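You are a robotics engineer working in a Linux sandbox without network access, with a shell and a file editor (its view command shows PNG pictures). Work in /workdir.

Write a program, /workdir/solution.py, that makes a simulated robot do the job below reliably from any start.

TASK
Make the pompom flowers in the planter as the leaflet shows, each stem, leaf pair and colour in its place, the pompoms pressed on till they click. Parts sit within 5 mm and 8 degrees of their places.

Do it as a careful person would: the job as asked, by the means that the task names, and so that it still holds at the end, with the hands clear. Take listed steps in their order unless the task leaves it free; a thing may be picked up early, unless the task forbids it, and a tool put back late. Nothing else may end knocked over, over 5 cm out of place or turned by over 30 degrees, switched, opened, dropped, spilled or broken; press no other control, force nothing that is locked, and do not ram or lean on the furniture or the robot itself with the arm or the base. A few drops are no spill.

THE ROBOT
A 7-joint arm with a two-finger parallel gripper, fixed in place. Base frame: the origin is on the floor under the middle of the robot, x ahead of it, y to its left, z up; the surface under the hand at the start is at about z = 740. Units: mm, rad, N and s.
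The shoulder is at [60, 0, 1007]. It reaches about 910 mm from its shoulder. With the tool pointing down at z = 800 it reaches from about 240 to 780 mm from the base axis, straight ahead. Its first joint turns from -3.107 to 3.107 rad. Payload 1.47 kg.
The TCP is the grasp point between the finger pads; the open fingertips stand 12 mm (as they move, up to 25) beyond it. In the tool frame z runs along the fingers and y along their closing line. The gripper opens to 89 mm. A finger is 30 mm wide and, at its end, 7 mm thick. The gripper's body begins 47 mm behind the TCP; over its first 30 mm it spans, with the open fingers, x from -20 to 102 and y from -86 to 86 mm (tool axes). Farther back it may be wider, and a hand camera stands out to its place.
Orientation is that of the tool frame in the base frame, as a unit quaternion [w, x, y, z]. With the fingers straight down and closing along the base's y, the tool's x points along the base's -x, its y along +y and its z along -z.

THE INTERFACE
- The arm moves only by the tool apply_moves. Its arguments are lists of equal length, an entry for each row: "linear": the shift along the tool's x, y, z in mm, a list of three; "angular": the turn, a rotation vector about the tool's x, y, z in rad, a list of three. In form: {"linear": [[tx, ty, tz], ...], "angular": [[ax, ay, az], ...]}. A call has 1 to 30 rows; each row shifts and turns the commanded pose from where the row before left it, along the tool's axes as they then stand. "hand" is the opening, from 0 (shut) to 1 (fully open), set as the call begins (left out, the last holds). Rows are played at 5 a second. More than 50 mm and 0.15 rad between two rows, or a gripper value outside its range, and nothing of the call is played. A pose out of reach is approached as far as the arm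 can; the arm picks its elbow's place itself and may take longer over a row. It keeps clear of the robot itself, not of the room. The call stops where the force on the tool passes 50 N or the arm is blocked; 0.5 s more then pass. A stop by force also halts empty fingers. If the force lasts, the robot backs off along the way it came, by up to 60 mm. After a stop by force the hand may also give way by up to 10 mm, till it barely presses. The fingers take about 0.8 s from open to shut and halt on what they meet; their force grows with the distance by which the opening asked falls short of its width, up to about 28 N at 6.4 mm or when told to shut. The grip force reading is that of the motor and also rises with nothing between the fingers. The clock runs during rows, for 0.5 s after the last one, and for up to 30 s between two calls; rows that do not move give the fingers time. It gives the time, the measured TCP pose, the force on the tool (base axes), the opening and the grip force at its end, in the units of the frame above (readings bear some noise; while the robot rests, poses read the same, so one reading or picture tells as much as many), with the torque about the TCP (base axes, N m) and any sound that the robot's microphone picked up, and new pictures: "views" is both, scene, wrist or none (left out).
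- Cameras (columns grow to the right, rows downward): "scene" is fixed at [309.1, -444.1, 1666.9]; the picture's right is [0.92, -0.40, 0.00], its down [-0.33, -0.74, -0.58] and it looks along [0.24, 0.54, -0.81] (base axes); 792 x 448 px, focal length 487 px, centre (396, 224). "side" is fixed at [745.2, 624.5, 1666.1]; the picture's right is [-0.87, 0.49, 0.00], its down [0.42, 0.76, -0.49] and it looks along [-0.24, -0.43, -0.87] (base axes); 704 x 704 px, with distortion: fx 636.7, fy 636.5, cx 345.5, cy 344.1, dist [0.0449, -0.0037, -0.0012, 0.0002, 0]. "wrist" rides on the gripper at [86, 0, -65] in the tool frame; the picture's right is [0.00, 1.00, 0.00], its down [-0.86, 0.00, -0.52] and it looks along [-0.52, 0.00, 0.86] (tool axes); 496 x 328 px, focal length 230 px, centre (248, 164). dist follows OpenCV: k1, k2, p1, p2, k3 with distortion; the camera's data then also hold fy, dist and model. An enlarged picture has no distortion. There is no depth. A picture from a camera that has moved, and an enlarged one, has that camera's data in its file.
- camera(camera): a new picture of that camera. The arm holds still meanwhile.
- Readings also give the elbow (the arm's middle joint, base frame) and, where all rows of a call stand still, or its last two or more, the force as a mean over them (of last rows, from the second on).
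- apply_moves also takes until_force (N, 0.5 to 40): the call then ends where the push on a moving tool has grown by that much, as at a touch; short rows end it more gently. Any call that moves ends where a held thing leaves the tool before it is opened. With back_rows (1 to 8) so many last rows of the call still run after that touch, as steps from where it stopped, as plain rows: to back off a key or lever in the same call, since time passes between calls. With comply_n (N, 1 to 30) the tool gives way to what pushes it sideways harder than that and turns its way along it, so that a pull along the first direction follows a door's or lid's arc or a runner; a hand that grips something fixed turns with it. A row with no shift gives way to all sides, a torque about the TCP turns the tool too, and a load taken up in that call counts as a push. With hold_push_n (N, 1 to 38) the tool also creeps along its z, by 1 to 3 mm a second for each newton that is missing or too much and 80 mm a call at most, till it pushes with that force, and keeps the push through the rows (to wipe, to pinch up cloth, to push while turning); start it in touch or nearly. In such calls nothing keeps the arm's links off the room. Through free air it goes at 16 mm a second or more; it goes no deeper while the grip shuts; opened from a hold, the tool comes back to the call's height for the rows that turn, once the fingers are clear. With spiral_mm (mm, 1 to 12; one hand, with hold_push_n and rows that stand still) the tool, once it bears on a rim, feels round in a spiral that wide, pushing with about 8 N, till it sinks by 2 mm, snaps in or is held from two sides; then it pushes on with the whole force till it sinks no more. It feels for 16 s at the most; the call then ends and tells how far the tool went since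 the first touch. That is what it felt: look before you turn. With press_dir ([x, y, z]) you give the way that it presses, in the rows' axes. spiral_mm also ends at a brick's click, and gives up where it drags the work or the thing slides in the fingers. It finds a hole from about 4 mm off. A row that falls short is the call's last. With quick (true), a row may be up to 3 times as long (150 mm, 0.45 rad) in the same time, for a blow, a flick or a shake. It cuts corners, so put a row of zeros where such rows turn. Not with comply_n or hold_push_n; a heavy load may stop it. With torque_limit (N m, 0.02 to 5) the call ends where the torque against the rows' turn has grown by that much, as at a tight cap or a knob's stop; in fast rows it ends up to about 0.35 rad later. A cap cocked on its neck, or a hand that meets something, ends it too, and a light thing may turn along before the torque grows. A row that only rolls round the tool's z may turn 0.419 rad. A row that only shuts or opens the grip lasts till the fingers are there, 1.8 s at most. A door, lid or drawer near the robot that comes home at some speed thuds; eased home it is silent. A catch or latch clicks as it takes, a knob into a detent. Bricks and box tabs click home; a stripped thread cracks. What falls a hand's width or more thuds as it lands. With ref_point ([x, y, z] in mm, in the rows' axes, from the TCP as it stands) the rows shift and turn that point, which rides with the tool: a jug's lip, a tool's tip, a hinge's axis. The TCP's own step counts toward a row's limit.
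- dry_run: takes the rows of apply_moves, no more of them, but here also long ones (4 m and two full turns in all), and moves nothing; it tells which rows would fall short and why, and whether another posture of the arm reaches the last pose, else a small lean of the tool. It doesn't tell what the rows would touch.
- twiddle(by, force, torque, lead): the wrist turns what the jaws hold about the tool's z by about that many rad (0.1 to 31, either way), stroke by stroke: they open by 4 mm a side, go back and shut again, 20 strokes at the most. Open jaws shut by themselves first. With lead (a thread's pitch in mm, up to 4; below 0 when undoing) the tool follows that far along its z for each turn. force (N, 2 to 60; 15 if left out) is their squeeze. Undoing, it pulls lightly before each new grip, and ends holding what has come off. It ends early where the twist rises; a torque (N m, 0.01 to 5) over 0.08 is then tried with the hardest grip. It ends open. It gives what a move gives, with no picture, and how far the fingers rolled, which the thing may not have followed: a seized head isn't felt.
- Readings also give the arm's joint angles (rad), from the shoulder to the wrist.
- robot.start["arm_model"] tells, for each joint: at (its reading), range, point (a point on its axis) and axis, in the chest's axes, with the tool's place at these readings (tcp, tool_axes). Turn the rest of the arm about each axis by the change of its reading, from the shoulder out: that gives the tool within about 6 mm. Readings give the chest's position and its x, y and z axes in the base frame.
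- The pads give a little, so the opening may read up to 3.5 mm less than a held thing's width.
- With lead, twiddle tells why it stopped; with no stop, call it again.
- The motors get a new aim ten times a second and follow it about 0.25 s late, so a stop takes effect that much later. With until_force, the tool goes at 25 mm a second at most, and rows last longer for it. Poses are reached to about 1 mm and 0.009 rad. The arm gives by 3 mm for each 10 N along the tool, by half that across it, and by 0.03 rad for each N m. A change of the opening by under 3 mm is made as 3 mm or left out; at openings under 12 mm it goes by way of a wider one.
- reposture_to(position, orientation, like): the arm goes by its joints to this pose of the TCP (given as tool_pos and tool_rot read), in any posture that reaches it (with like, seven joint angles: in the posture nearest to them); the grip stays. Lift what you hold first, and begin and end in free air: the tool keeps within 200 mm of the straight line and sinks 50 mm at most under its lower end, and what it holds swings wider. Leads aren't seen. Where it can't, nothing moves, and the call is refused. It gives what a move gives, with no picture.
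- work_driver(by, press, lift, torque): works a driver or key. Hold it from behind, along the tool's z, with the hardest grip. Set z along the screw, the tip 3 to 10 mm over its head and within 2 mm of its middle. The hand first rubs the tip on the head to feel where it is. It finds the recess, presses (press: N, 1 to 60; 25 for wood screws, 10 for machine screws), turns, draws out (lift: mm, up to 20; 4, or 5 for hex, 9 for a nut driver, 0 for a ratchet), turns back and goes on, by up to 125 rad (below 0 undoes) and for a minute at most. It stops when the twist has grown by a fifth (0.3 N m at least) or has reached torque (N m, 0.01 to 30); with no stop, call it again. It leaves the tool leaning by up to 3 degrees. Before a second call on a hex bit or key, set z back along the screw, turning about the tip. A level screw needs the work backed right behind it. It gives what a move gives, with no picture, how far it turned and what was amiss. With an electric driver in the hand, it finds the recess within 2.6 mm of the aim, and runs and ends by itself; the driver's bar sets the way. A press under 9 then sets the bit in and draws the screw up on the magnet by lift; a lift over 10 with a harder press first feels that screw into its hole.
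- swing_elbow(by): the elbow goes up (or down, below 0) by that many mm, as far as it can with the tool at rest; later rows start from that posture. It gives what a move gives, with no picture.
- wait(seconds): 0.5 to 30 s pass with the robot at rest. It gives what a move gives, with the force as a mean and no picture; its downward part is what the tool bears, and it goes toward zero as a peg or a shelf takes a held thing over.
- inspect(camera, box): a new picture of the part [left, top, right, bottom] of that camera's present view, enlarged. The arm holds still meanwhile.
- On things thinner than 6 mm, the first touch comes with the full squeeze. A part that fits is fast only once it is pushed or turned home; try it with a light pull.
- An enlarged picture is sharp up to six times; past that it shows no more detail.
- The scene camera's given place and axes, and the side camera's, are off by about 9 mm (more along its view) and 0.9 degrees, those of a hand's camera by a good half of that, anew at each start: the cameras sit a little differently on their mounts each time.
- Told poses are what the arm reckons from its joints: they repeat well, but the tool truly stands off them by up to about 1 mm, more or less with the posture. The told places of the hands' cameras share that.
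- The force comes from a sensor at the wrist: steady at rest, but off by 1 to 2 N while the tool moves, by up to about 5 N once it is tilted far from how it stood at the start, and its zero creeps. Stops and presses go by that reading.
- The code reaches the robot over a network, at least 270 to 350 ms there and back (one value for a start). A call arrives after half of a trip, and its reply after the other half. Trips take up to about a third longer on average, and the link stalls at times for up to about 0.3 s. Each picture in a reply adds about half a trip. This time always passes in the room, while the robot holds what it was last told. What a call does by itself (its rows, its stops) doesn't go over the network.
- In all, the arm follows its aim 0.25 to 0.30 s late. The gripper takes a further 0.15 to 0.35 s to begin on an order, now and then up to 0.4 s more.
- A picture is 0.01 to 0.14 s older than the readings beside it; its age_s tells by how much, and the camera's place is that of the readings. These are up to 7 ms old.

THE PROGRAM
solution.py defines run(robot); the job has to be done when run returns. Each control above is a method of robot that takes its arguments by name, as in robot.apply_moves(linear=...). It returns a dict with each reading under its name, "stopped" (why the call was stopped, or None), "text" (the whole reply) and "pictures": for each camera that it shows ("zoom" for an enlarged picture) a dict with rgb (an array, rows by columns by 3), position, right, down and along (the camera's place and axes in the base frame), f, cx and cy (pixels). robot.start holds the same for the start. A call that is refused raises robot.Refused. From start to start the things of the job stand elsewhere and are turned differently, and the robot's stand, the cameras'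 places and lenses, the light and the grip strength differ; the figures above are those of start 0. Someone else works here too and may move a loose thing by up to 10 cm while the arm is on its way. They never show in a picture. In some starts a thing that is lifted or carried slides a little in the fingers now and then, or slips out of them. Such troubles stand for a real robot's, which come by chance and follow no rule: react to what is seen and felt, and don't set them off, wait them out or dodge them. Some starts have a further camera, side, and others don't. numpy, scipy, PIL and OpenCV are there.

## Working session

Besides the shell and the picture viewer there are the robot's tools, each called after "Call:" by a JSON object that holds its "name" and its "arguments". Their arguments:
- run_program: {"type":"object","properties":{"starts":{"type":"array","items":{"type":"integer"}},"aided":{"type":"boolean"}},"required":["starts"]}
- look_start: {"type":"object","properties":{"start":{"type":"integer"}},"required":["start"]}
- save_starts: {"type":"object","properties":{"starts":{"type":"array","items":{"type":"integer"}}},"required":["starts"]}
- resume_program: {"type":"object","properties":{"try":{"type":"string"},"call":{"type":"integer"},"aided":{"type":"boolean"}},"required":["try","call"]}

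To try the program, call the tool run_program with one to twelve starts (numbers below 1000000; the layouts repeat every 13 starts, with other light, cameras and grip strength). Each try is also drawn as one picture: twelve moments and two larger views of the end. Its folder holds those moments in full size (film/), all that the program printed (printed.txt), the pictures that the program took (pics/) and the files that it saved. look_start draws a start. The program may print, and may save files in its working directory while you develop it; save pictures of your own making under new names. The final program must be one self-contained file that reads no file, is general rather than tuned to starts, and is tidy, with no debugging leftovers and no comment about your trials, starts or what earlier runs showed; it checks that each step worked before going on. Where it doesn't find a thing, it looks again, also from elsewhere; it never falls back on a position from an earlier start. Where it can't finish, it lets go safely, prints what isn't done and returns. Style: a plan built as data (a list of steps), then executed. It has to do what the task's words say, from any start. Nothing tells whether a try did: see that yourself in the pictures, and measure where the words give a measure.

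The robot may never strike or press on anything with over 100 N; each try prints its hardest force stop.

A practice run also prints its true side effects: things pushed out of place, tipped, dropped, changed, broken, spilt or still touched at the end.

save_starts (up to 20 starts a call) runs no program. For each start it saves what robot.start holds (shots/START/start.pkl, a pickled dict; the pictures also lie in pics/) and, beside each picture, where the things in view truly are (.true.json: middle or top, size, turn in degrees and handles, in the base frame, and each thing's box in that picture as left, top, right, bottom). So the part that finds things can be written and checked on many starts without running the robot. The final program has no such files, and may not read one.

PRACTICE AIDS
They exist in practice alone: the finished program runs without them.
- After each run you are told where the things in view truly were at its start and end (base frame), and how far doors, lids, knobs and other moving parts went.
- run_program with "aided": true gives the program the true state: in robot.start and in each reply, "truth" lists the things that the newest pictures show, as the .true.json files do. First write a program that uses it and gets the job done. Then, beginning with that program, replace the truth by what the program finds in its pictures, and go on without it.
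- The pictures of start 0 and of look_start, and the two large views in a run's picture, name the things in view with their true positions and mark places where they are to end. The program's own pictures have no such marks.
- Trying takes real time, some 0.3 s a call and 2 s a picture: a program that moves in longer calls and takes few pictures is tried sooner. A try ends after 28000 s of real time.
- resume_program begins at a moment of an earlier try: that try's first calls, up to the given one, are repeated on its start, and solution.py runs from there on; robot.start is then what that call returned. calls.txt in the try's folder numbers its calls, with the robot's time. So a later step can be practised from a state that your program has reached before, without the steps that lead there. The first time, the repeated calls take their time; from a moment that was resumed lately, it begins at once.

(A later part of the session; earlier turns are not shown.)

```bash
cd /workdir; ls; ls src; wc -l src/*; cat src/p1_geometry.py src/p2_arm.py
```

```text
dev_collect.py
dev_common.py
dev_exp1.py
dev_exp2.py
explore_head.py
lib.py
mont.py
pics
runs
shots
solution.py
src
start0
t1.py
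t10.py
t11.py
t2.py
t3.py
t4.py
t5.py
t6.py
t7.py
t8.py
t9.py
v
p1_geometry.py
p2_arm.py
p3_kit.py
p4_fitting.py
p5_finding.py
p6_scene.py
p7_planning.py
  249 src/p1_geometry.py
  281 src/p2_arm.py
  198 src/p3_kit.py
   89 src/p4_fitting.py
  305 src/p5_finding.py
  253 src/p6_scene.py
  163 src/p7_planning.py
 1538 total
"""Builds the pompom flowers of the leaflet in the planter.

Everything is found with the hand camera, which is first calibrated on the planter's holes.
Units are mm, rad and N; poses are 4 x 4 matrices in the base frame unless said otherwise.
"""
from dataclasses import dataclass, replace
from functools import cache, cached_property
from itertools import combinations, product

import cv2
import numpy as np
from scipy import ndimage
from scipy.optimize import least_squares
from scipy.spatial.transform import Rotation

# ---------------------------------------------------------------- geometry

X, Y, UP = np.eye(3)
DEG = np.pi / 180


def unit(v):
    v = np.asarray(v, float)
    return v / np.linalg.norm(v, axis=-1, keepdims=True)


def norm(v):
    return np.linalg.norm(v, axis=-1)


def turn(rotvec):
    return Rotation.from_rotvec(rotvec).as_matrix()


def rotvec(R):
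    return Rotation.from_matrix(R).as_rotvec()


def angle_between(a, b):
    return np.arccos(np.clip(np.sum(unit(a) * unit(b), axis=-1), -1, 1))


def wrap(angle, period=2 * np.pi):
    return (angle + period / 2) % period - period / 2


def heading(angle):
    angle = np.asarray(angle, float)
    return np.stack([np.cos(angle), np.sin(angle), 0 * angle], axis=-1)


def azimuth(v):
    v = np.asarray(v, float)
    return np.arctan2(v[..., 1], v[..., 0])


def pose(R=np.eye(3), p=(0, 0, 0)):
    R, p = np.asarray(R, float), np.asarray(p, float)
    T = np.zeros(np.broadcast_shapes(R.shape[:-2], p.shape[:-1]) + (4, 4))
    T[..., :3, :3], T[..., :3, 3], T[..., 3, 3] = R, p, 1
    return T


def inv(T):
    return np.linalg.inv(T)


def apply(T, points):
    """Points (n x 3, or one) carried by one pose or by each of several."""
    points = np.asarray(points, float)
    if points.ndim == 1:
        return T[..., :3, :3] @ points + T[..., :3, 3]
    return points @ np.swapaxes(T[..., :3, :3], -1, -2) + T[..., None, :3, 3]


def shifted(T, by):
    T = T.copy()
    T[..., :3, 3] += by
    return T


def nudged(T, step):
    """T shifted by step[:3] and turned about its own origin by step[3:], both in outer axes."""
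    return pose(turn(step[3:6]) @ T[:3, :3], T[:3, 3] + step[:3])


def swing(a, b):
    """The least turn that takes direction a to direction b."""
    axis = np.cross(unit(a), unit(b))
    if norm(axis) < 1e-9:
        axis = np.cross(a, X if abs(unit(a)[0]) < 0.9 else Y)
    return turn(unit(axis) * angle_between(a, b))


def between(A, B, count):
    """count poses on the straight way from A (left out) to B."""
    s = np.arange(1, count + 1)[:, None] / count
    R = A[:3, :3] @ turn(s * rotvec(A[:3, :3].T @ B[:3, :3]))
    return pose(R, A[:3, 3] + s * (B[:3, 3] - A[:3, 3]))


def hand_down(spin, lean=(0, 0, 0)):
    """Tool axes with the fingers down and the camera's side towards azimuth spin, then leant."""
    return turn(lean) @ turn(np.multiply.outer(spin, UP)) @ np.diag([1.0, -1.0, -1.0])


class Trouble(Exception):
    """An attempt went wrong; the text says how."""


# ---------------------------------------------------------------- the arm's kinematics

class Kinematics:
    """Forward and inverse kinematics, for many postures at once."""

    def __init__(self, start):
        model = start["arm_model"]
        self.at = np.array(model["at"])
        self.points = np.array(model["point"]) + start["chest position"]
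        self.axes = unit(model["axis"])
        axes = Rotation.from_matrix(np.array(model["tool_axes"]).T).as_matrix()
        self.tool = pose(axes, np.add(model["tcp"], start["chest position"]))
        self.shoulder = self.points[0]
        # Postures are kept off the joints' ends, the stretched elbow and the overturned wrist.
        self.low = np.array([-2.4, -1.7, -1.6, 0.52, -2.0, -0.3, -2.8])
        self.high = np.array([2.4, 1.75, 1.6, 2.85, 2.0, 2.75, 2.8])

    def forward(self, q):
        """Tool poses, and each joint's point and axis."""
        q = np.atleast_2d(q)
        T = pose(p=np.zeros((len(q), 3)))
        points, axes = [], []
        for j in range(7):
            points.append(apply(T, self.points[j]))
            axes.append(T[:, :3, :3] @ self.axes[j])
            R = turn(np.outer(q[:, j] - self.at[j], self.axes[j]))
            T = T @ pose(R, self.points[j] - R @ self.points[j])
        return T @ self.tool, np.stack(points, 1), np.stack(axes, 1)

    def inverse(self, targets, seed=None):
        """Elbow-up postures for the target poses, and which of them are good."""
        targets = targets.reshape(-1, 4, 4)
        if seed is None:
            bearing = azimuth(apply(targets, [0, 0, -200]) - self.shoulder)
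            q = np.tile([0, 0.3, 0, 1.6, 0, 1.25, 0.0], (len(targets), 1))
            upright = targets[:, :3, 0] - targets[:, :3, 2] * (
                targets[:, 2, 0] / (targets[:, 2, 2] - 1.001))[:, None]
            q[:, 0], q[:, 6] = bearing, wrap(bearing - azimuth(upright))
        else:
            q = np.broadcast_to(seed, (len(targets), 7)).copy()
        for _ in range(22):
            T, points, axes = self.forward(q)
            miss = np.hstack([(targets[:, :3, 3] - T[:, :3, 3]) / 300,
                              rotvec(targets[:, :3, :3] @ np.swapaxes(T[:, :3, :3], 1, 2))])
            J = np.concatenate([np.cross(axes, T[:, None, :3, 3] - points) / 300, axes], 2)
            J_t, J = J, np.swapaxes(J, 1, 2)
            rest = np.zeros_like(q)
            rest[:, 2] = -0.3 * q[:, 2]
            rhs = miss[..., None] - J @ rest[..., None]
            step = (J_t @ np.linalg.solve(J @ J_t + 1e-3 * np.eye(6), rhs))[..., 0] + rest
            q += step / np.maximum(1, np.abs(step).max(1, keepdims=True) / 0.4)
            q[:, 3] = np.maximum(q[:, 3], 0.45)
        if seed is None:
            q[:, 6] = wrap(q[:, 6])
        return q, (norm(miss) < 0.004) & self.allowed(q)

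    def allowed(self, q):
        return np.all((q > self.low) & (q < self.high), axis=-1)

    def balls(self, q):
        """Centres and radii of balls that cover the wrist and the forearm."""
        _, points, axes = self.forward(q)
        elbow, wrist, flange = points[:, 3], points[:, 5], points[:, 6]
        knuckle = flange - 90 * axes[:, 6]
        centres = [flange - 40 * axes[:, 6], knuckle, wrist, (wrist + knuckle) / 2]
        centres += [wrist + s * (elbow - wrist) for s in (0.2, 0.4, 0.6, 0.8, 1.0)]
        return np.stack(centres, 1), np.array([50, 60, 80, 80, 75, 75, 80, 90, 100.0])


# ---------------------------------------------------------------- shapes, for keeping clear

FULL_OPEN = 89.0


def fingertip(opening):
    """How far the fingertips stand beyond the TCP at an opening."""
    return np.sqrt(55.0 ** 2 - (35.5 - (FULL_OPEN - opening) / 2) ** 2) - 30.0


def grid(xs, ys, zs, radius):
    return np.stack(np.meshgrid(xs, ys, zs, [radius]), -1).reshape(-1, 4)


def finger_balls(opening):
    """Balls (x, y, z, radius; tool frame) over both fingers."""
    y, tip = opening / 2, fingertip(opening)
    across = np.linspace(-14.5, 14.5, 7)
    one = np.vstack([grid(across, [y + 1, y + 6], [tip - 1], 1),
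                     grid(across, [y + 3.5], tip - np.array([6, 12, 19, 26, 33]), 3.5),
                     grid([-5, 5], [y + 8], tip - np.array([12, 20, 28, 36]), 4.5)])
    return np.vstack([one, one * [1, -1, 1, 1]])


def body_balls(opening):
    """Balls over the fingers' links, the gripper's body and the camera, with some room to spare."""
    y, tip = opening / 2, fingertip(opening)
    link = np.vstack([grid([-8, 8], [y + 8], [tip - 43], 11), grid([-7, 7], [y + 24], [tip - 58], 13),
                      grid([0], [y + 33], [tip - 73], 16), grid([0], [y + 18], [tip - 90], 16)])
    return np.vstack([
        link, link * [1, -1, 1, 1],
        grid([-12, 0, 12], np.linspace(-42, 42, 7), [-57], 14),
        grid([-10, 10], np.linspace(-36, 36, 5), [-80], 22),
        grid([-7, 7], [-26, 0, 26], [-108, -138], 34), grid([0], [0], [-175], 58),
        grid([-41], [0], [-96, -113], 22),
        [[89, 0, -72, 24], [70, 0, -92, 14], [55, 0, -108, 14]]])


def hand_balls(opening):
    return np.vstack([finger_balls(opening), body_balls(opening)])


@dataclass
class Solid:
    """A box with rounded edges: a ball, a rod or a slab, by its sizes."""
    pose: np.ndarray
    half: tuple
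    radius: float = 0.0

    @property
    def corners(self):
        return apply(self.pose, grid(*np.outer(np.add(self.half, self.radius), [-1, 1]), 0)[:, :3])

    def distance(self, points):
        outside = np.abs((points - self.pose[:3, 3]) @ self.pose[:3, :3]) - self.half
        return norm(np.maximum(outside, 0)) + np.minimum(outside.max(-1), 0) - self.radius


def clearance(poses, balls, solids, enough=30.0):
    """For each pose, the least gap (up to enough) between the balls that ride on it and the solids."""
    poses = poses.reshape(-1, 4, 4)
    gaps = np.full(len(poses), enough)
    middle = (balls[:, :3].min(0) + balls[:, :3].max(0)) / 2
    extent = (norm(balls[:, :3] - middle) + balls[:, 3]).max()
    centres, middles = apply(poses, balls[:, :3]), apply(poses, middle)
    for solid in solids:
        near = solid.distance(middles) < extent + gaps
        if near.any():
            gaps[near] = np.minimum(gaps[near], (solid.distance(centres[near]) - balls[:, 3]).min(1))
    return gaps


# ---------------------------------------------------------------- moving the arm

NO_LOAD = np.zeros((0, 4))
STILL = {"linear": [[0, 0, 0]], "angular": [[0, 0, 0]]}


class Arm:
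    """Moves the tool. Every move is reckoned from the pose last read."""

    def __init__(self, robot, obstacles):
        self.robot, self.obstacles = robot, obstacles
        self.kinematics = Kinematics(robot.start)
        self.load = NO_LOAD
        self.snaps = 0
        self.note(robot.start)

    def note(self, reply):
        w, x, y, z = reply["tool_rot"]
        self.pose = pose(Rotation.from_quat([x, y, z, w]).as_matrix(), reply["tool_pos"])
        self.joints = np.array(reply["joint angles"])
        self.opening = reply["opening"]
        self.snaps += any(line.startswith("heard") and ("snap" in line or "click" in line)
                          for line in reply["text"].splitlines())
        return reply

    def play(self, path, **options):
        """Runs through the poses of path, a row each, till a call is stopped."""
        steps = inv(np.concatenate([self.pose[None], path[:-1]])) @ path
        for part in np.array_split(steps, -(-len(steps) // 30)):
            reply = self.note(self.robot.apply_moves(
                linear=part[:, :3, 3].tolist(), angular=rotvec(part[:, :3, :3]).tolist(), **options))
            if reply["stopped"]:
                break
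        return reply

    def line(self, target, step=30.0, **options):
        gap = inv(self.pose) @ target
        rows = np.ceil(max(norm(gap[:3, 3]) / step, norm(rotvec(gap[:3, :3])) / 0.13, 1))
        return self.play(between(self.pose, target, int(rows)), **options)

    def shift(self, by, step=30.0, **options):
        return self.line(shifted(self.pose, by), step, **options)

    def jaws(self, opening):
        """Drives the fingers to an opening and gives the one they come to."""
        self.note(self.robot.apply_moves(hand=float(np.clip(opening / FULL_OPEN, 0, 1)), **STILL))
        for _ in range(4):
            before = self.opening
            self.note(self.robot.apply_moves(**STILL))
            if abs(self.opening - before) < 0.3:
                break
        return self.opening

    def gaps(self, poses, postures, opening=None, solids=None, enough=60.0):
        """The room left round hand, load and forearm at each pose."""
        solids = self.obstacles() if solids is None else solids
        balls = np.vstack([hand_balls(self.opening if opening is None else opening), self.load])
        return np.minimum(clearance(poses, balls, solids, enough), self.forearm_gaps(postures, solids))

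    def forearm_gaps(self, postures, solids):
        centres, radii = self.kinematics.balls(postures)
        return np.min([(solid.distance(centres) - radii).min(1) for solid in solids], axis=0)

    def raised(self, T, q, height):
        """A posture with the tool above T, at that height, drawn in as far as need be."""
        inward = -unit((T[:3, 3] - self.kinematics.shoulder) * [1, 1, 0])
        lift = max(0.0, height - T[2, 3]) * UP
        tries = np.array([shifted(T, lift + pull * inward) for pull in (0, 30, 60, 100, 150, 220, -60, -120)])
        postures, good = self.kinematics.inverse(tries, q)
        return postures[np.argmax(good)] if good.any() else q

    def route(self, corners):
        """Poses and postures along straight ways in joint space, a row apart."""
        postures = []
        for a, b in zip(corners[:-1], corners[1:]):
            probe = self.kinematics.forward(np.linspace(a, b, 13))[0]
            steps = inv(probe[:-1]) @ probe[1:]
            rows = 12 * max(norm(steps[:, :3, 3]).max() / 42, norm(rotvec(steps[:, :3, :3])).max() / 0.13)
            if rows > 0.02:
                postures += list(np.linspace(a, b, int(np.ceil(rows)) + 1)[1:])
        postures = np.array(postures or [corners[-1]])
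        return self.kinematics.forward(postures)[0], postures

    def travel(self, target):
        """Takes the tool to a pose in free air, by the lowest way that leaves room."""
        goal, good = self.kinematics.inverse(target)
        if not good[0]:
            raise Trouble("a pose is out of reach")
        here, goal = self.joints, goal[0]
        ends = self.gaps(np.array([self.pose, target]), np.array([here, goal]))
        best = (-np.inf, None)
        for height in (0, 840, 890, 940, 990, 1040, 1090, 1140):
            path, postures = self.route([here, self.raised(self.pose, here, height),
                                         self.raised(target, goal, height), goal])
            way = np.cumsum(norm(np.diff(path[:, :3, 3], axis=0, prepend=self.pose[None, :3, 3])))
            wanted = np.minimum(45, np.minimum(ends[0] + 0.1 * way, ends[1] + 0.1 * (way[-1] - way)) - 4)
            gaps = self.gaps(path, postures)
            spare = (gaps - wanted).min() - 100 * (gaps.min() < min(ends.min() - 4, 6))
            best = max(best, (spare, path), key=lambda b: b[0])
            if spare >= 0:
                break
        if best[0] < -60:
            raise Trouble("no clear way")
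        path = np.concatenate([best[1][:-1], [target] * 4])
        if stopped := self.play(path)["stopped"]:
            raise Trouble("stopped on the way: " + stopped)
        if norm(self.pose[:3, 3] - target[:3, 3]) > 12:
            raise Trouble("fell short of a pose")

    def square_up(self, target):
        """Changes to the elbow-up posture at a pose high over the table."""
        x, y, z, w = Rotation.from_matrix(target[:3, :3]).as_quat()
        like = self.kinematics.inverse(target)[0][0]
        self.note(self.robot.reposture_to(position=target[:3, 3].tolist(), orientation=[w, x, y, z],
                                          like=like.tolist()))


# ---------------------------------------------------------------- pictures

def sample(image, pixels):
    """The image's values at the pixels, interpolated."""
    flat = np.asarray(pixels, np.float32).reshape(-1, 2)
    rows = np.resize(flat, (len(flat) // 1024 + 1, min(max(len(flat), 1), 1024), 2))
    values = cv2.remap(image, rows, None, cv2.INTER_LINEAR, borderMode=cv2.BORDER_REPLICATE)
    return values.reshape(-1, *image.shape[2:])[:len(flat)].reshape(np.shape(pixels)[:-1] + image.shape[2:])


def carried(T, balls):
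    return np.hstack([apply(T, balls[:, :3]), balls[:, 3:]])


@dataclass
class View:
    """A picture with its camera. The camera's frame is right, down, along."""
    rgb: np.ndarray
    told: np.ndarray
    f: float
    centre: np.ndarray
    pose: np.ndarray
    blind: np.ndarray = None    # where the hand and its load hide the table

    @classmethod
    def of(cls, picture, correction=np.eye(4)):
        axes = np.array([picture["right"], picture["down"], picture["along"]]).T
        told = pose(Rotation.from_matrix(axes).as_matrix(), picture["position"])
        centre = np.array([picture["cx"], picture["cy"]]) - 0.5
        return cls(np.asarray(picture["rgb"]), told, picture["f"], centre, told @ correction)

    @cached_property
    def smooth(self):
        return cv2.GaussianBlur(self.rgb.astype(np.float32), (0, 0), 0.8)

    @property
    def place(self):
        return self.pose[:3, 3]

    @property
    def size(self):
        return np.array(self.rgb.shape[1::-1])

    def project(self, points):
        local = (np.asarray(points, float) - self.place) @ self.pose[:3, :3]
        return self.centre + self.f * local[..., :2] / np.maximum(local[..., 2:], 1.0)

    def scale(self, point):
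        """Pixels per mm at a point."""
        return self.f / ((np.asarray(point) - self.place) @ self.pose[:3, 2])

    def ray(self, pixels):
        flat = (np.asarray(pixels, float) - self.centre) / self.f
        return unit(np.concatenate([flat, np.ones_like(flat[..., :1])], -1) @ self.pose[:3, :3].T)

    def at_height(self, pixels, z):
        rays = self.ray(pixels)
        return self.place + rays * (z - self.place[2]) / np.minimum(rays[..., 2:], -1e-3)

    def shows(self, points, border=0.0):
        pixels = self.project(points)
        inside = np.all((pixels >= border) & (pixels <= self.size - 1 - border), axis=-1)
        return inside if self.blind is None else inside & (sample(self.blind, pixels) < 0.5)

    def hidden(self, points, solids):
        """Which of the points lie in or behind one of the solids."""
        towards = unit(self.place - points)
        way = points + np.multiply.outer([0, 12, 28, 50, 80, 120], towards)
        return np.any([np.zeros(way.shape[1:-1], bool)] + [solid.distance(way).min(0) < 0 for solid in solids], 0)

    def blot(self, balls):
        """A mask of the balls (base frame) as this picture would show them."""
        mask = np.zeros(self.rgb.shape[:2], np.float32)
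        balls = balls[(balls[:, :3] - self.place) @ self.pose[:3, 2] > 30]
        for pixel, radius in zip(self.project(balls[:, :3]), balls[:, 3] * self.scale(balls[:, :3])):
            cv2.circle(mask, tuple(int(round(v)) for v in pixel), int(radius + 1), 1, -1)
        return mask


def from_above(azimuths, elevations):
    """Directions that rise by each of the elevations towards each of the azimuths."""
    return np.vstack([heading(np.atleast_1d(azimuths)) * np.cos(e) + UP * np.sin(e) for e in np.atleast_1d(elevations)])


class Eye:
    """The hand camera: where to take it for a look, and its enlarged pictures."""

    def __init__(self, arm):
        self.arm = arm
        self.correction = np.eye(4)
        self.lens = View.of(arm.robot.camera(camera="wrist")["pictures"]["wrist"])
        self.told_mount = inv(arm.pose) @ self.lens.told

    @property
    def mount(self):
        """The camera's pose in the tool frame."""
        return self.told_mount @ self.correction

    def in_the_way(self):
        """Balls over what the camera sees of the hand and its load."""
        balls = hand_balls(self.arm.opening)
        return np.vstack([balls[balls[:, 2] > -50], self.arm.load])

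    def view_of(self, picture):
        view = View.of(picture, self.correction)
        view.blind = view.blot(carried(self.arm.pose, self.in_the_way() + [0, 0, 0, 2]))
        return view

    def picture(self):
        return self.view_of(self.arm.robot.camera(camera="wrist")["pictures"]["wrist"])

    def close_up(self, points, border):
        """An enlarged picture that shows the points with border mm round them."""
        points, lens = np.atleast_2d(points), replace(self.lens, pose=self.arm.pose @ self.mount)
        pixels, spare = lens.project(points) + 0.5, border * lens.scale(points)[:, None]
        low, high = np.clip([(pixels - spare).min(0), (pixels + spare).max(0)], 0, lens.size)
        size = lens.size * np.clip(((high - low) / lens.size).max(), 1 / 6, 1)
        corner = np.clip((low + high - size) / 2, 0, lens.size - size)
        box = np.r_[corner, corner + size].round().astype(int).tolist()
        return self.view_of(self.arm.robot.inspect(camera="wrist", box=box)["pictures"]["zoom"])

    def sees(self, tools, point, radius):
        """From which tool poses the ball at point is in the picture and clear of the hand."""
        seen = apply(inv(tools @ self.mount), point)
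        size = radius / norm(seen)
        flat = seen[:, :2] / np.maximum(seen[:, 2:], 1.0)
        balls = carried(inv(self.mount), self.in_the_way())
        apart = np.arccos(np.clip(unit(seen) @ unit(balls[:, :3]).T, -1, 1)) - balls[:, 3] / norm(balls[:, :3])
        inside = np.all(np.abs(flat) < self.lens.centre / self.lens.f - 1.25 * size[:, None], 1)
        return inside & (apart.min(1) > size + 0.03)

    def viewpoint(self, point, radius, places, blockers, solids):
        """The tool pose nearest at hand that puts the camera at one of the places, with a free view
        of the ball at point and room to the solids. None if there is none."""
        arm, mount = self.arm, self.mount
        ways = np.linspace(point + radius * unit(places - point), places, 40)
        room = np.linspace(min(0.7 * radius, 20), 2, 40)[:, None]
        places = places[np.all([np.ones(len(places))] + [(s.distance(ways) > room).all(0) for s in blockers], 0)]
        outward = np.cross(unit((point - arm.kinematics.shoulder) * [1, 1, 0]), UP)
        across = np.cross(UP, outward)
        leans = [0 * UP, 0.3 * outward, 0.6 * outward, -0.4 * outward, 0.45 * across, -0.45 * across]
        axes = np.concatenate([hand_down(np.arange(0, 360, 20) * DEG, lean) for lean in leans])
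        tools = pose(axes[None], places[:, None] - axes @ mount[:3, 3]).reshape(-1, 4, 4)
        tools = tools[self.sees(tools, point, radius)]
        if not len(tools):
            return None
        postures, good = arm.kinematics.inverse(tools)
        askew = angle_between((tools @ mount)[:, :3, 2], point - (tools @ mount)[:, :3, 3])
        cost = np.abs(postures - arm.joints) @ [2, 2, 1, 1, 1, 1, 0.6] + 1.5 * askew
        order = np.flatnonzero(good)[np.argsort(cost[good])]
        for batch in np.array_split(order, len(order) // 25 + 1):
            if len(batch) and (roomy := arm.gaps(tools[batch], postures[batch], solids=solids) > 22).any():
                return tools[batch[roomy.argmax()]]
        return None

    def look(self, point, radius, places, blockers=(), solids=None):
        """Goes and takes an enlarged picture of the ball at point; None if it can't be seen so."""
        target = self.viewpoint(point, radius, places, blockers, solids)
        if target is None:
            return None
        self.arm.travel(target)
        return self.close_up(point, radius)
```

```bash
cd /workdir; cat src/p3_kit.py src/p4_fitting.py
```

```text
# ---------------------------------------------------------------- the kit's shapes

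TABLE = 740.0
SKY = 950.0     # no part of the kit stands higher
HOLE_PITCH, HOLE_DEPTH, HOLE_RADIUS = 62.0, 24.0, 5.3
PLANTER_HEIGHT = 50.0
POMPOM_RADIUS = 20.7
SOCKET_DEPTH = 13.7     # also the length of a stem's tip
CLICK_STROKE = 2.0


def lathe(profile):
    """Points on a body of revolution about z, given as (radius, height) pairs."""
    ring = heading(np.arange(24) * 15 * DEG)
    return np.vstack([radius * ring + z * UP for radius, z in profile])


def globe(count):
    """Directions spread evenly all round."""
    k = np.arange(count)
    z = 1 - (2 * k + 1) / count
    return heading(2.39996 * k) * np.sqrt(1 - z * z)[:, None] + z[:, None] * UP


def block(half, centre):
    return Solid(pose(p=centre), half)


def rod(x, y, low, high, radius):
    return Solid(pose(p=[x, y, (low + high) / 2]), (0, 0, max(0, (high - low) / 2 - radius)), radius)


@dataclass(eq=False)
class Kind:
    """A kind of thing, in its own frame: z is up once it is in its place."""
    name: str
    solids: list        # what the hand keeps clear of
    pieces: list        # convex point sets that make its outline
    balls: np.ndarray = None    # what cover it when it is carried
    length: float = 0.0
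    shoulder: float = 0.0

    @cached_property
    def points(self):
        return np.vstack(self.pieces)

    @cached_property
    def middle(self):
        return (self.points.min(0) + self.points.max(0)) / 2

    @cached_property
    def radius(self):
        return norm(self.points - self.middle).max()


@dataclass(eq=False)
class Thing:
    kind: Kind
    pose: np.ndarray

    @property
    def centre(self):
        return apply(self.pose, self.kind.middle)

    @property
    def points(self):
        return apply(self.pose, self.kind.points)

    @property
    def tilt(self):
        return angle_between(self.pose[:3, 2], UP)

    @property
    def solids(self):
        return [Solid(self.pose @ solid.pose, solid.half, solid.radius) for solid in self.kind.solids]

    def distance(self, points):
        return np.min([solid.distance(points) for solid in self.solids], axis=0)


def stem_kind(name, length, shoulder):
    """A stem stands on its origin: a thick foot up to the shoulder, a shaft, and a thin tip."""
    neck = length - SOCKET_DEPTH
    pieces = [lathe([(4.0, 0), (4.9, 0.9), (4.9, shoulder)]), lathe([(3.9, shoulder), (3.9, neck)]),
              lathe([(2.95, neck), (2.95, length - 1.2), (1.8, length)])]
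    solids = [rod(0, 0, 0, shoulder + 3, 5), rod(0, 0, shoulder - 4, length + 1, 4)]
    balls = grid([0], [0], np.linspace(5, length - 4, 12), 5)
    return Kind(name, solids, pieces, balls, length, shoulder)


def leaf_kind():
    """A leaf pair stands on its hub; the two blades rise along x and -x."""
    hub = lathe([(7.0, 0), (8.1, 1.5), (8.5, 2.6), (8.5, 11.4), (8.1, 12.5), (7.0, 14)])
    root = pose(turn(-0.49 * Y), [8.36, 0, 6.47])
    widths = zip([0, 2, 4.2, 7, 9.8, 13.2, 16.8, 20.4, 24.4, 28], [2.5, 4.6, 6.3, 7.7, 8.4, 8.3, 7.2, 5.4, 2.7, 0])
    blade = np.vstack([grid([x], [-y, y], [-1.4, 1.4], 0)[:, :3] for x, y in widths])
    roots = [root, pose(turn(np.pi * UP)) @ root]
    solids = [Solid(pose(p=[0, 0, 7]), (3, 3, 1.5), 5.5)]
    solids += [Solid(T @ pose(p=[x, 0, 0]), half, 1.4) for T in roots
               for x, half in ((11, (8, 7, 0)), (23, (3.6, 2.5, 0)))]
    balls = [[0, 0, 7, 8]] + [[side * x, 0, z, r] for side in (1, -1)
                              for x, z, r in ((15, 10, 7), (23, 14, 7), (31, 18.5, 3))]
    return Kind("leaf pair", solids, [hub] + [apply(T, blade) for T in roots], np.array(balls), 14.0)


def pompom_kind(colour):
    """A pompom's origin is the mouth of its socket, which points down."""
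    middle = 20.0 * UP
    return Kind(colour + " pompom", [Solid(pose(p=middle), (0, 0, 0), POMPOM_RADIUS)],
                [middle + POMPOM_RADIUS * globe(700)], np.array([[*middle, POMPOM_RADIUS]]), 40.7)


def board_kind(name, pegs, rails=()):
    slab = block((105, 145, 3), [0, 0, 3])
    solids = [slab, *rails]
    for x, y in pegs:
        solids += [Solid(pose(p=[x, y, 9.5]), (1.5, 1.5, 0), 4.7), rod(x, y, 8, 21, 2.8)]
    return Kind(name, solids, [slab.corners])


def planter_kind():
    """The planter's origin is the middle of its top; its row of holes runs along x."""
    body = block((155, 41, PLANTER_HEIGHT / 2), [0, 0, -PLANTER_HEIGHT / 2])
    return Kind("planter", [body], [body.corners])


def leaflet_kind():
    """The leaflet's origin is the middle of its lower edge; it leans back towards x."""
    stand = Solid(pose(turn(27 * DEG * Y)) @ pose(p=[85, 0, 150]), (88, 214, 153))
    return Kind("leaflet", [stand], [stand.corners])


SHORT, MEDIUM, LONG = STEMS = (stem_kind("short stem", 89.3, 45.0), stem_kind("medium stem", 122.3, 58.5),
                               stem_kind("long stem", 155.3, 71.5))
LEAF = leaf_kind()
BLUE, PINK, RED, ORANGE, YELLOW = POMPOMS = tuple(map(pompom_kind, ("blue", "pink", "red", "orange", "yellow")))
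PLANTER, LEAFLET = planter_kind(), leaflet_kind()
PEGS = {"stem board": [(-42, y) for y in (-105, -35, 35, 105)],
        "pompom board": [(50, -95), (50, 0), (50, 95), (-50, -95), (-50, 60)]}
BOARDS = (board_kind("stem board", PEGS["stem board"], [block((14, 128, 11), [60, 0, 17])]),
          board_kind("pompom board", PEGS["pompom board"]))


# ---------------------------------------------------------------- the kit's colours

# Log red/green and log blue/green, less those of the table.
TINTS = {BLUE: (-0.46, 0.81), PINK: (0.84, 0.46), RED: (1.8, 0.35), ORANGE: (0.86, -1.08), YELLOW: (0.42, -1.58)}


def chroma(rgb):
    logs = np.log(rgb + 4)
    return logs[..., ::2] - logs[..., 1:2]


class Palette:
    """Tells things by their colour against the table's, which takes out the camera's cast."""

    def __init__(self, views):
        self.table_chroma = np.median(np.vstack([chroma(view.smooth)[:200, 100:400].reshape(-1, 2)
                                                 for view in views]), axis=0)

    def tint(self, rgb):
        return chroma(rgb) - self.table_chroma

    def green(self, view):
        return (self.tint(view.smooth).max(-1) < -0.17).astype(np.float32)

    def vivid(self, view):
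        """Pompoms: strong colours other than green and brown."""
        red, blue = np.moveaxis(self.tint(view.smooth), -1, 0)
        mask = (blue > 0.42) | (red > 0.3) & ((blue > 0.25) | (red - blue > 1.1)) | (red > 0) & (blue < -0.75)
        return (mask & (view.smooth.max(-1) > 14)).astype(np.float32)

    def table(self, view):
        return (np.abs(self.tint(view.smooth).sum(-1)) < 0.1).astype(np.float32)

    def plain(self, view):
        """White and wooden things. Sunlight makes white look warm, but also bright."""
        red, blue = np.moveaxis(self.tint(view.smooth), -1, 0)
        light, table = view.smooth.mean(-1), self.table(view) > 0
        bright = light > 1.4 * np.median(light[table] if table.any() else light)
        plain = (red + blue > 0.1) & (self.vivid(view) == 0)
        warm = red - blue > 0.2 + 0.15 * bright
        return (plain & ~warm).astype(np.float32), (plain & warm).astype(np.float32)

    def white(self, view):
        return self.plain(view)[0]

    def wood(self, view):
        return self.plain(view)[1]

    def pompom_of(self, rgb):
        """The kind of pompom that has this mean colour."""
        tint = complex(*self.tint(rgb))
        ratios = {kind: np.log(tint / complex(*known)) for kind, known in TINTS.items()}
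        return min(ratios, key=lambda kind: np.hypot(ratios[kind].real / 2, ratios[kind].imag))


# ---------------------------------------------------------------- fitting shapes to pictures

def outline(view, T, pieces, spacing):
    """Points (the shape's frame) about spacing mm apart on the silhouette of a shape made of
    convex pieces, and the silhouette's outward normals in the picture."""
    hulls = []
    for piece in pieces:
        pixels = view.project(apply(T, piece))
        order = cv2.convexHull(pixels.astype(np.float32), returnPoints=False)[:, 0]
        edges = np.roll(pixels[order], -1, 0) - pixels[order]
        lengths = norm(edges) + 1e-9
        hulls.append((piece[order], pixels[order], lengths, edges[:, ::-1] * [1, -1] / lengths[:, None]))
    step = spacing * np.clip(view.scale(apply(T, pieces[0].mean(0))), 0.1, 30)
    points, normals = [], []
    for i, (corners, _, lengths, outward) in enumerate(hulls):
        ends = np.cumsum(lengths)
        marks = np.arange(step / 2, ends[-1], step)
        k = np.searchsorted(ends, marks)
        share = 1 - (ends[k] - marks) / lengths[k]
        spots = corners[k] + share[:, None] * (corners[(k + 1) % len(corners)] - corners[k])
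        pixels = view.project(apply(T, spots))
        free = np.ones(len(spots), bool)
        for j, (_, rim, _, rim_normals) in enumerate(hulls):
            if j != i:
                free &= (pixels @ rim_normals.T - np.sum(rim * rim_normals, 1)).max(1) > 0.1 * step
        points.append(spots[free])
        normals.append(outward[k][free])
    return np.vstack(points), np.vstack(normals)


def edge_offsets(view, mask, pixels, normals, reach):
    """How far along each normal the nearest way out of the mask lies (NaN: none within reach)."""
    steps = np.arange(-int(reach) - 1, int(reach) + 2.0)
    inside = sample(mask, pixels[:, None] + steps[:, None] * normals[:, None]) > 0.5
    middles = steps[:-1] + 0.5
    away = np.where(inside[:, :-1] & ~inside[:, 1:], np.abs(middles), np.inf)
    rough = middles[away.argmin(1)]
    fine = np.arange(-2.5, 3.0, 0.5)
    colours = sample(view.smooth, pixels[:, None] + (rough[:, None] + fine)[..., None] * normals[:, None])
    change = np.maximum(0, np.einsum("nkc,nc->nk", np.diff(colours, axis=1), colours[:, -1] - colours[:, 0]))
    weights = change ** 2 + 1e-9
    offsets = rough + weights @ (fine[:-1] + 0.25) / weights.sum(1)
    return np.where(np.isfinite(away.min(1)), offsets, np.nan)


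@dataclass
class Fit:
    pose: np.ndarray
    share: float    # of the outline that lies on an edge in the pictures


def fit_shape(sights, pieces, T, reach=6.0, trust=(20, 20, 20, 1, 1, 1), spacing=1.5, band=0.5, rounds=12,
              frame=None, blockers=(), usable=None):
    """Moves a shape from the pose T till its outline lies on the masks' edges.

    sights: (view, mask) pairs. An edge is first sought within reach, in the end within band.
    trust: how far T may be off along and about the axes of frame (the base's, at the shape's middle).
    Outline that blockers hide is left out, as is what usable (a test of points) turns down."""
    if frame is None:
        frame = pose(p=apply(T, np.vstack(pieces)).mean(0))
    first, moved, stiffness = inv(frame) @ T, np.eye(4), np.diag(np.asarray(trust, float) ** -2)
    for round_no in range(rounds + 1):
        T, width = frame @ moved @ first, max(band, reach * 0.65 ** round_no)
        rows, misses, total = [np.zeros((0, 6))], [np.zeros(0)], 0
        for view, mask in sights:
            points, normals = outline(view, T, pieces, spacing)
            points = apply(T, points)
            shown = view.shows(points, 2) & ~view.hidden(points, blockers) & (usable is None or usable(points))
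            points, normals = points[shown], normals[shown]
            if not len(points):
                continue
            pixels, scale = view.project(points), view.scale(points)
            offsets = edge_offsets(view, mask, pixels, normals, 2 * width * scale.mean() + 1) / scale
            flat = np.sum(normals * (pixels - view.centre), 1, keepdims=True) / view.f
            outward = np.hstack([normals, -flat]) @ view.pose[:3, :3].T @ frame[:3, :3]
            levers = apply(inv(frame), points) - moved[:3, 3]
            found = np.isfinite(offsets)
            rows.append(np.hstack([outward, np.cross(levers, outward)])[found])
            misses.append(offsets[found])
            total += len(points)
        J, miss = np.vstack(rows), np.concatenate(misses)
        if round_no == rounds:
            return Fit(T, np.sum(np.abs(miss) < 1.5 * band) / max(total, 20))
        weights = spacing / 3 / width ** 2 / (1 + (2 * miss / width) ** 2)
        pull = stiffness @ np.r_[moved[:3, 3], rotvec(moved[:3, :3])]
        step = np.linalg.solve(J.T @ (J * weights[:, None]) + stiffness, J.T @ (weights * miss) - pull)
        moved = nudged(moved, step)
```

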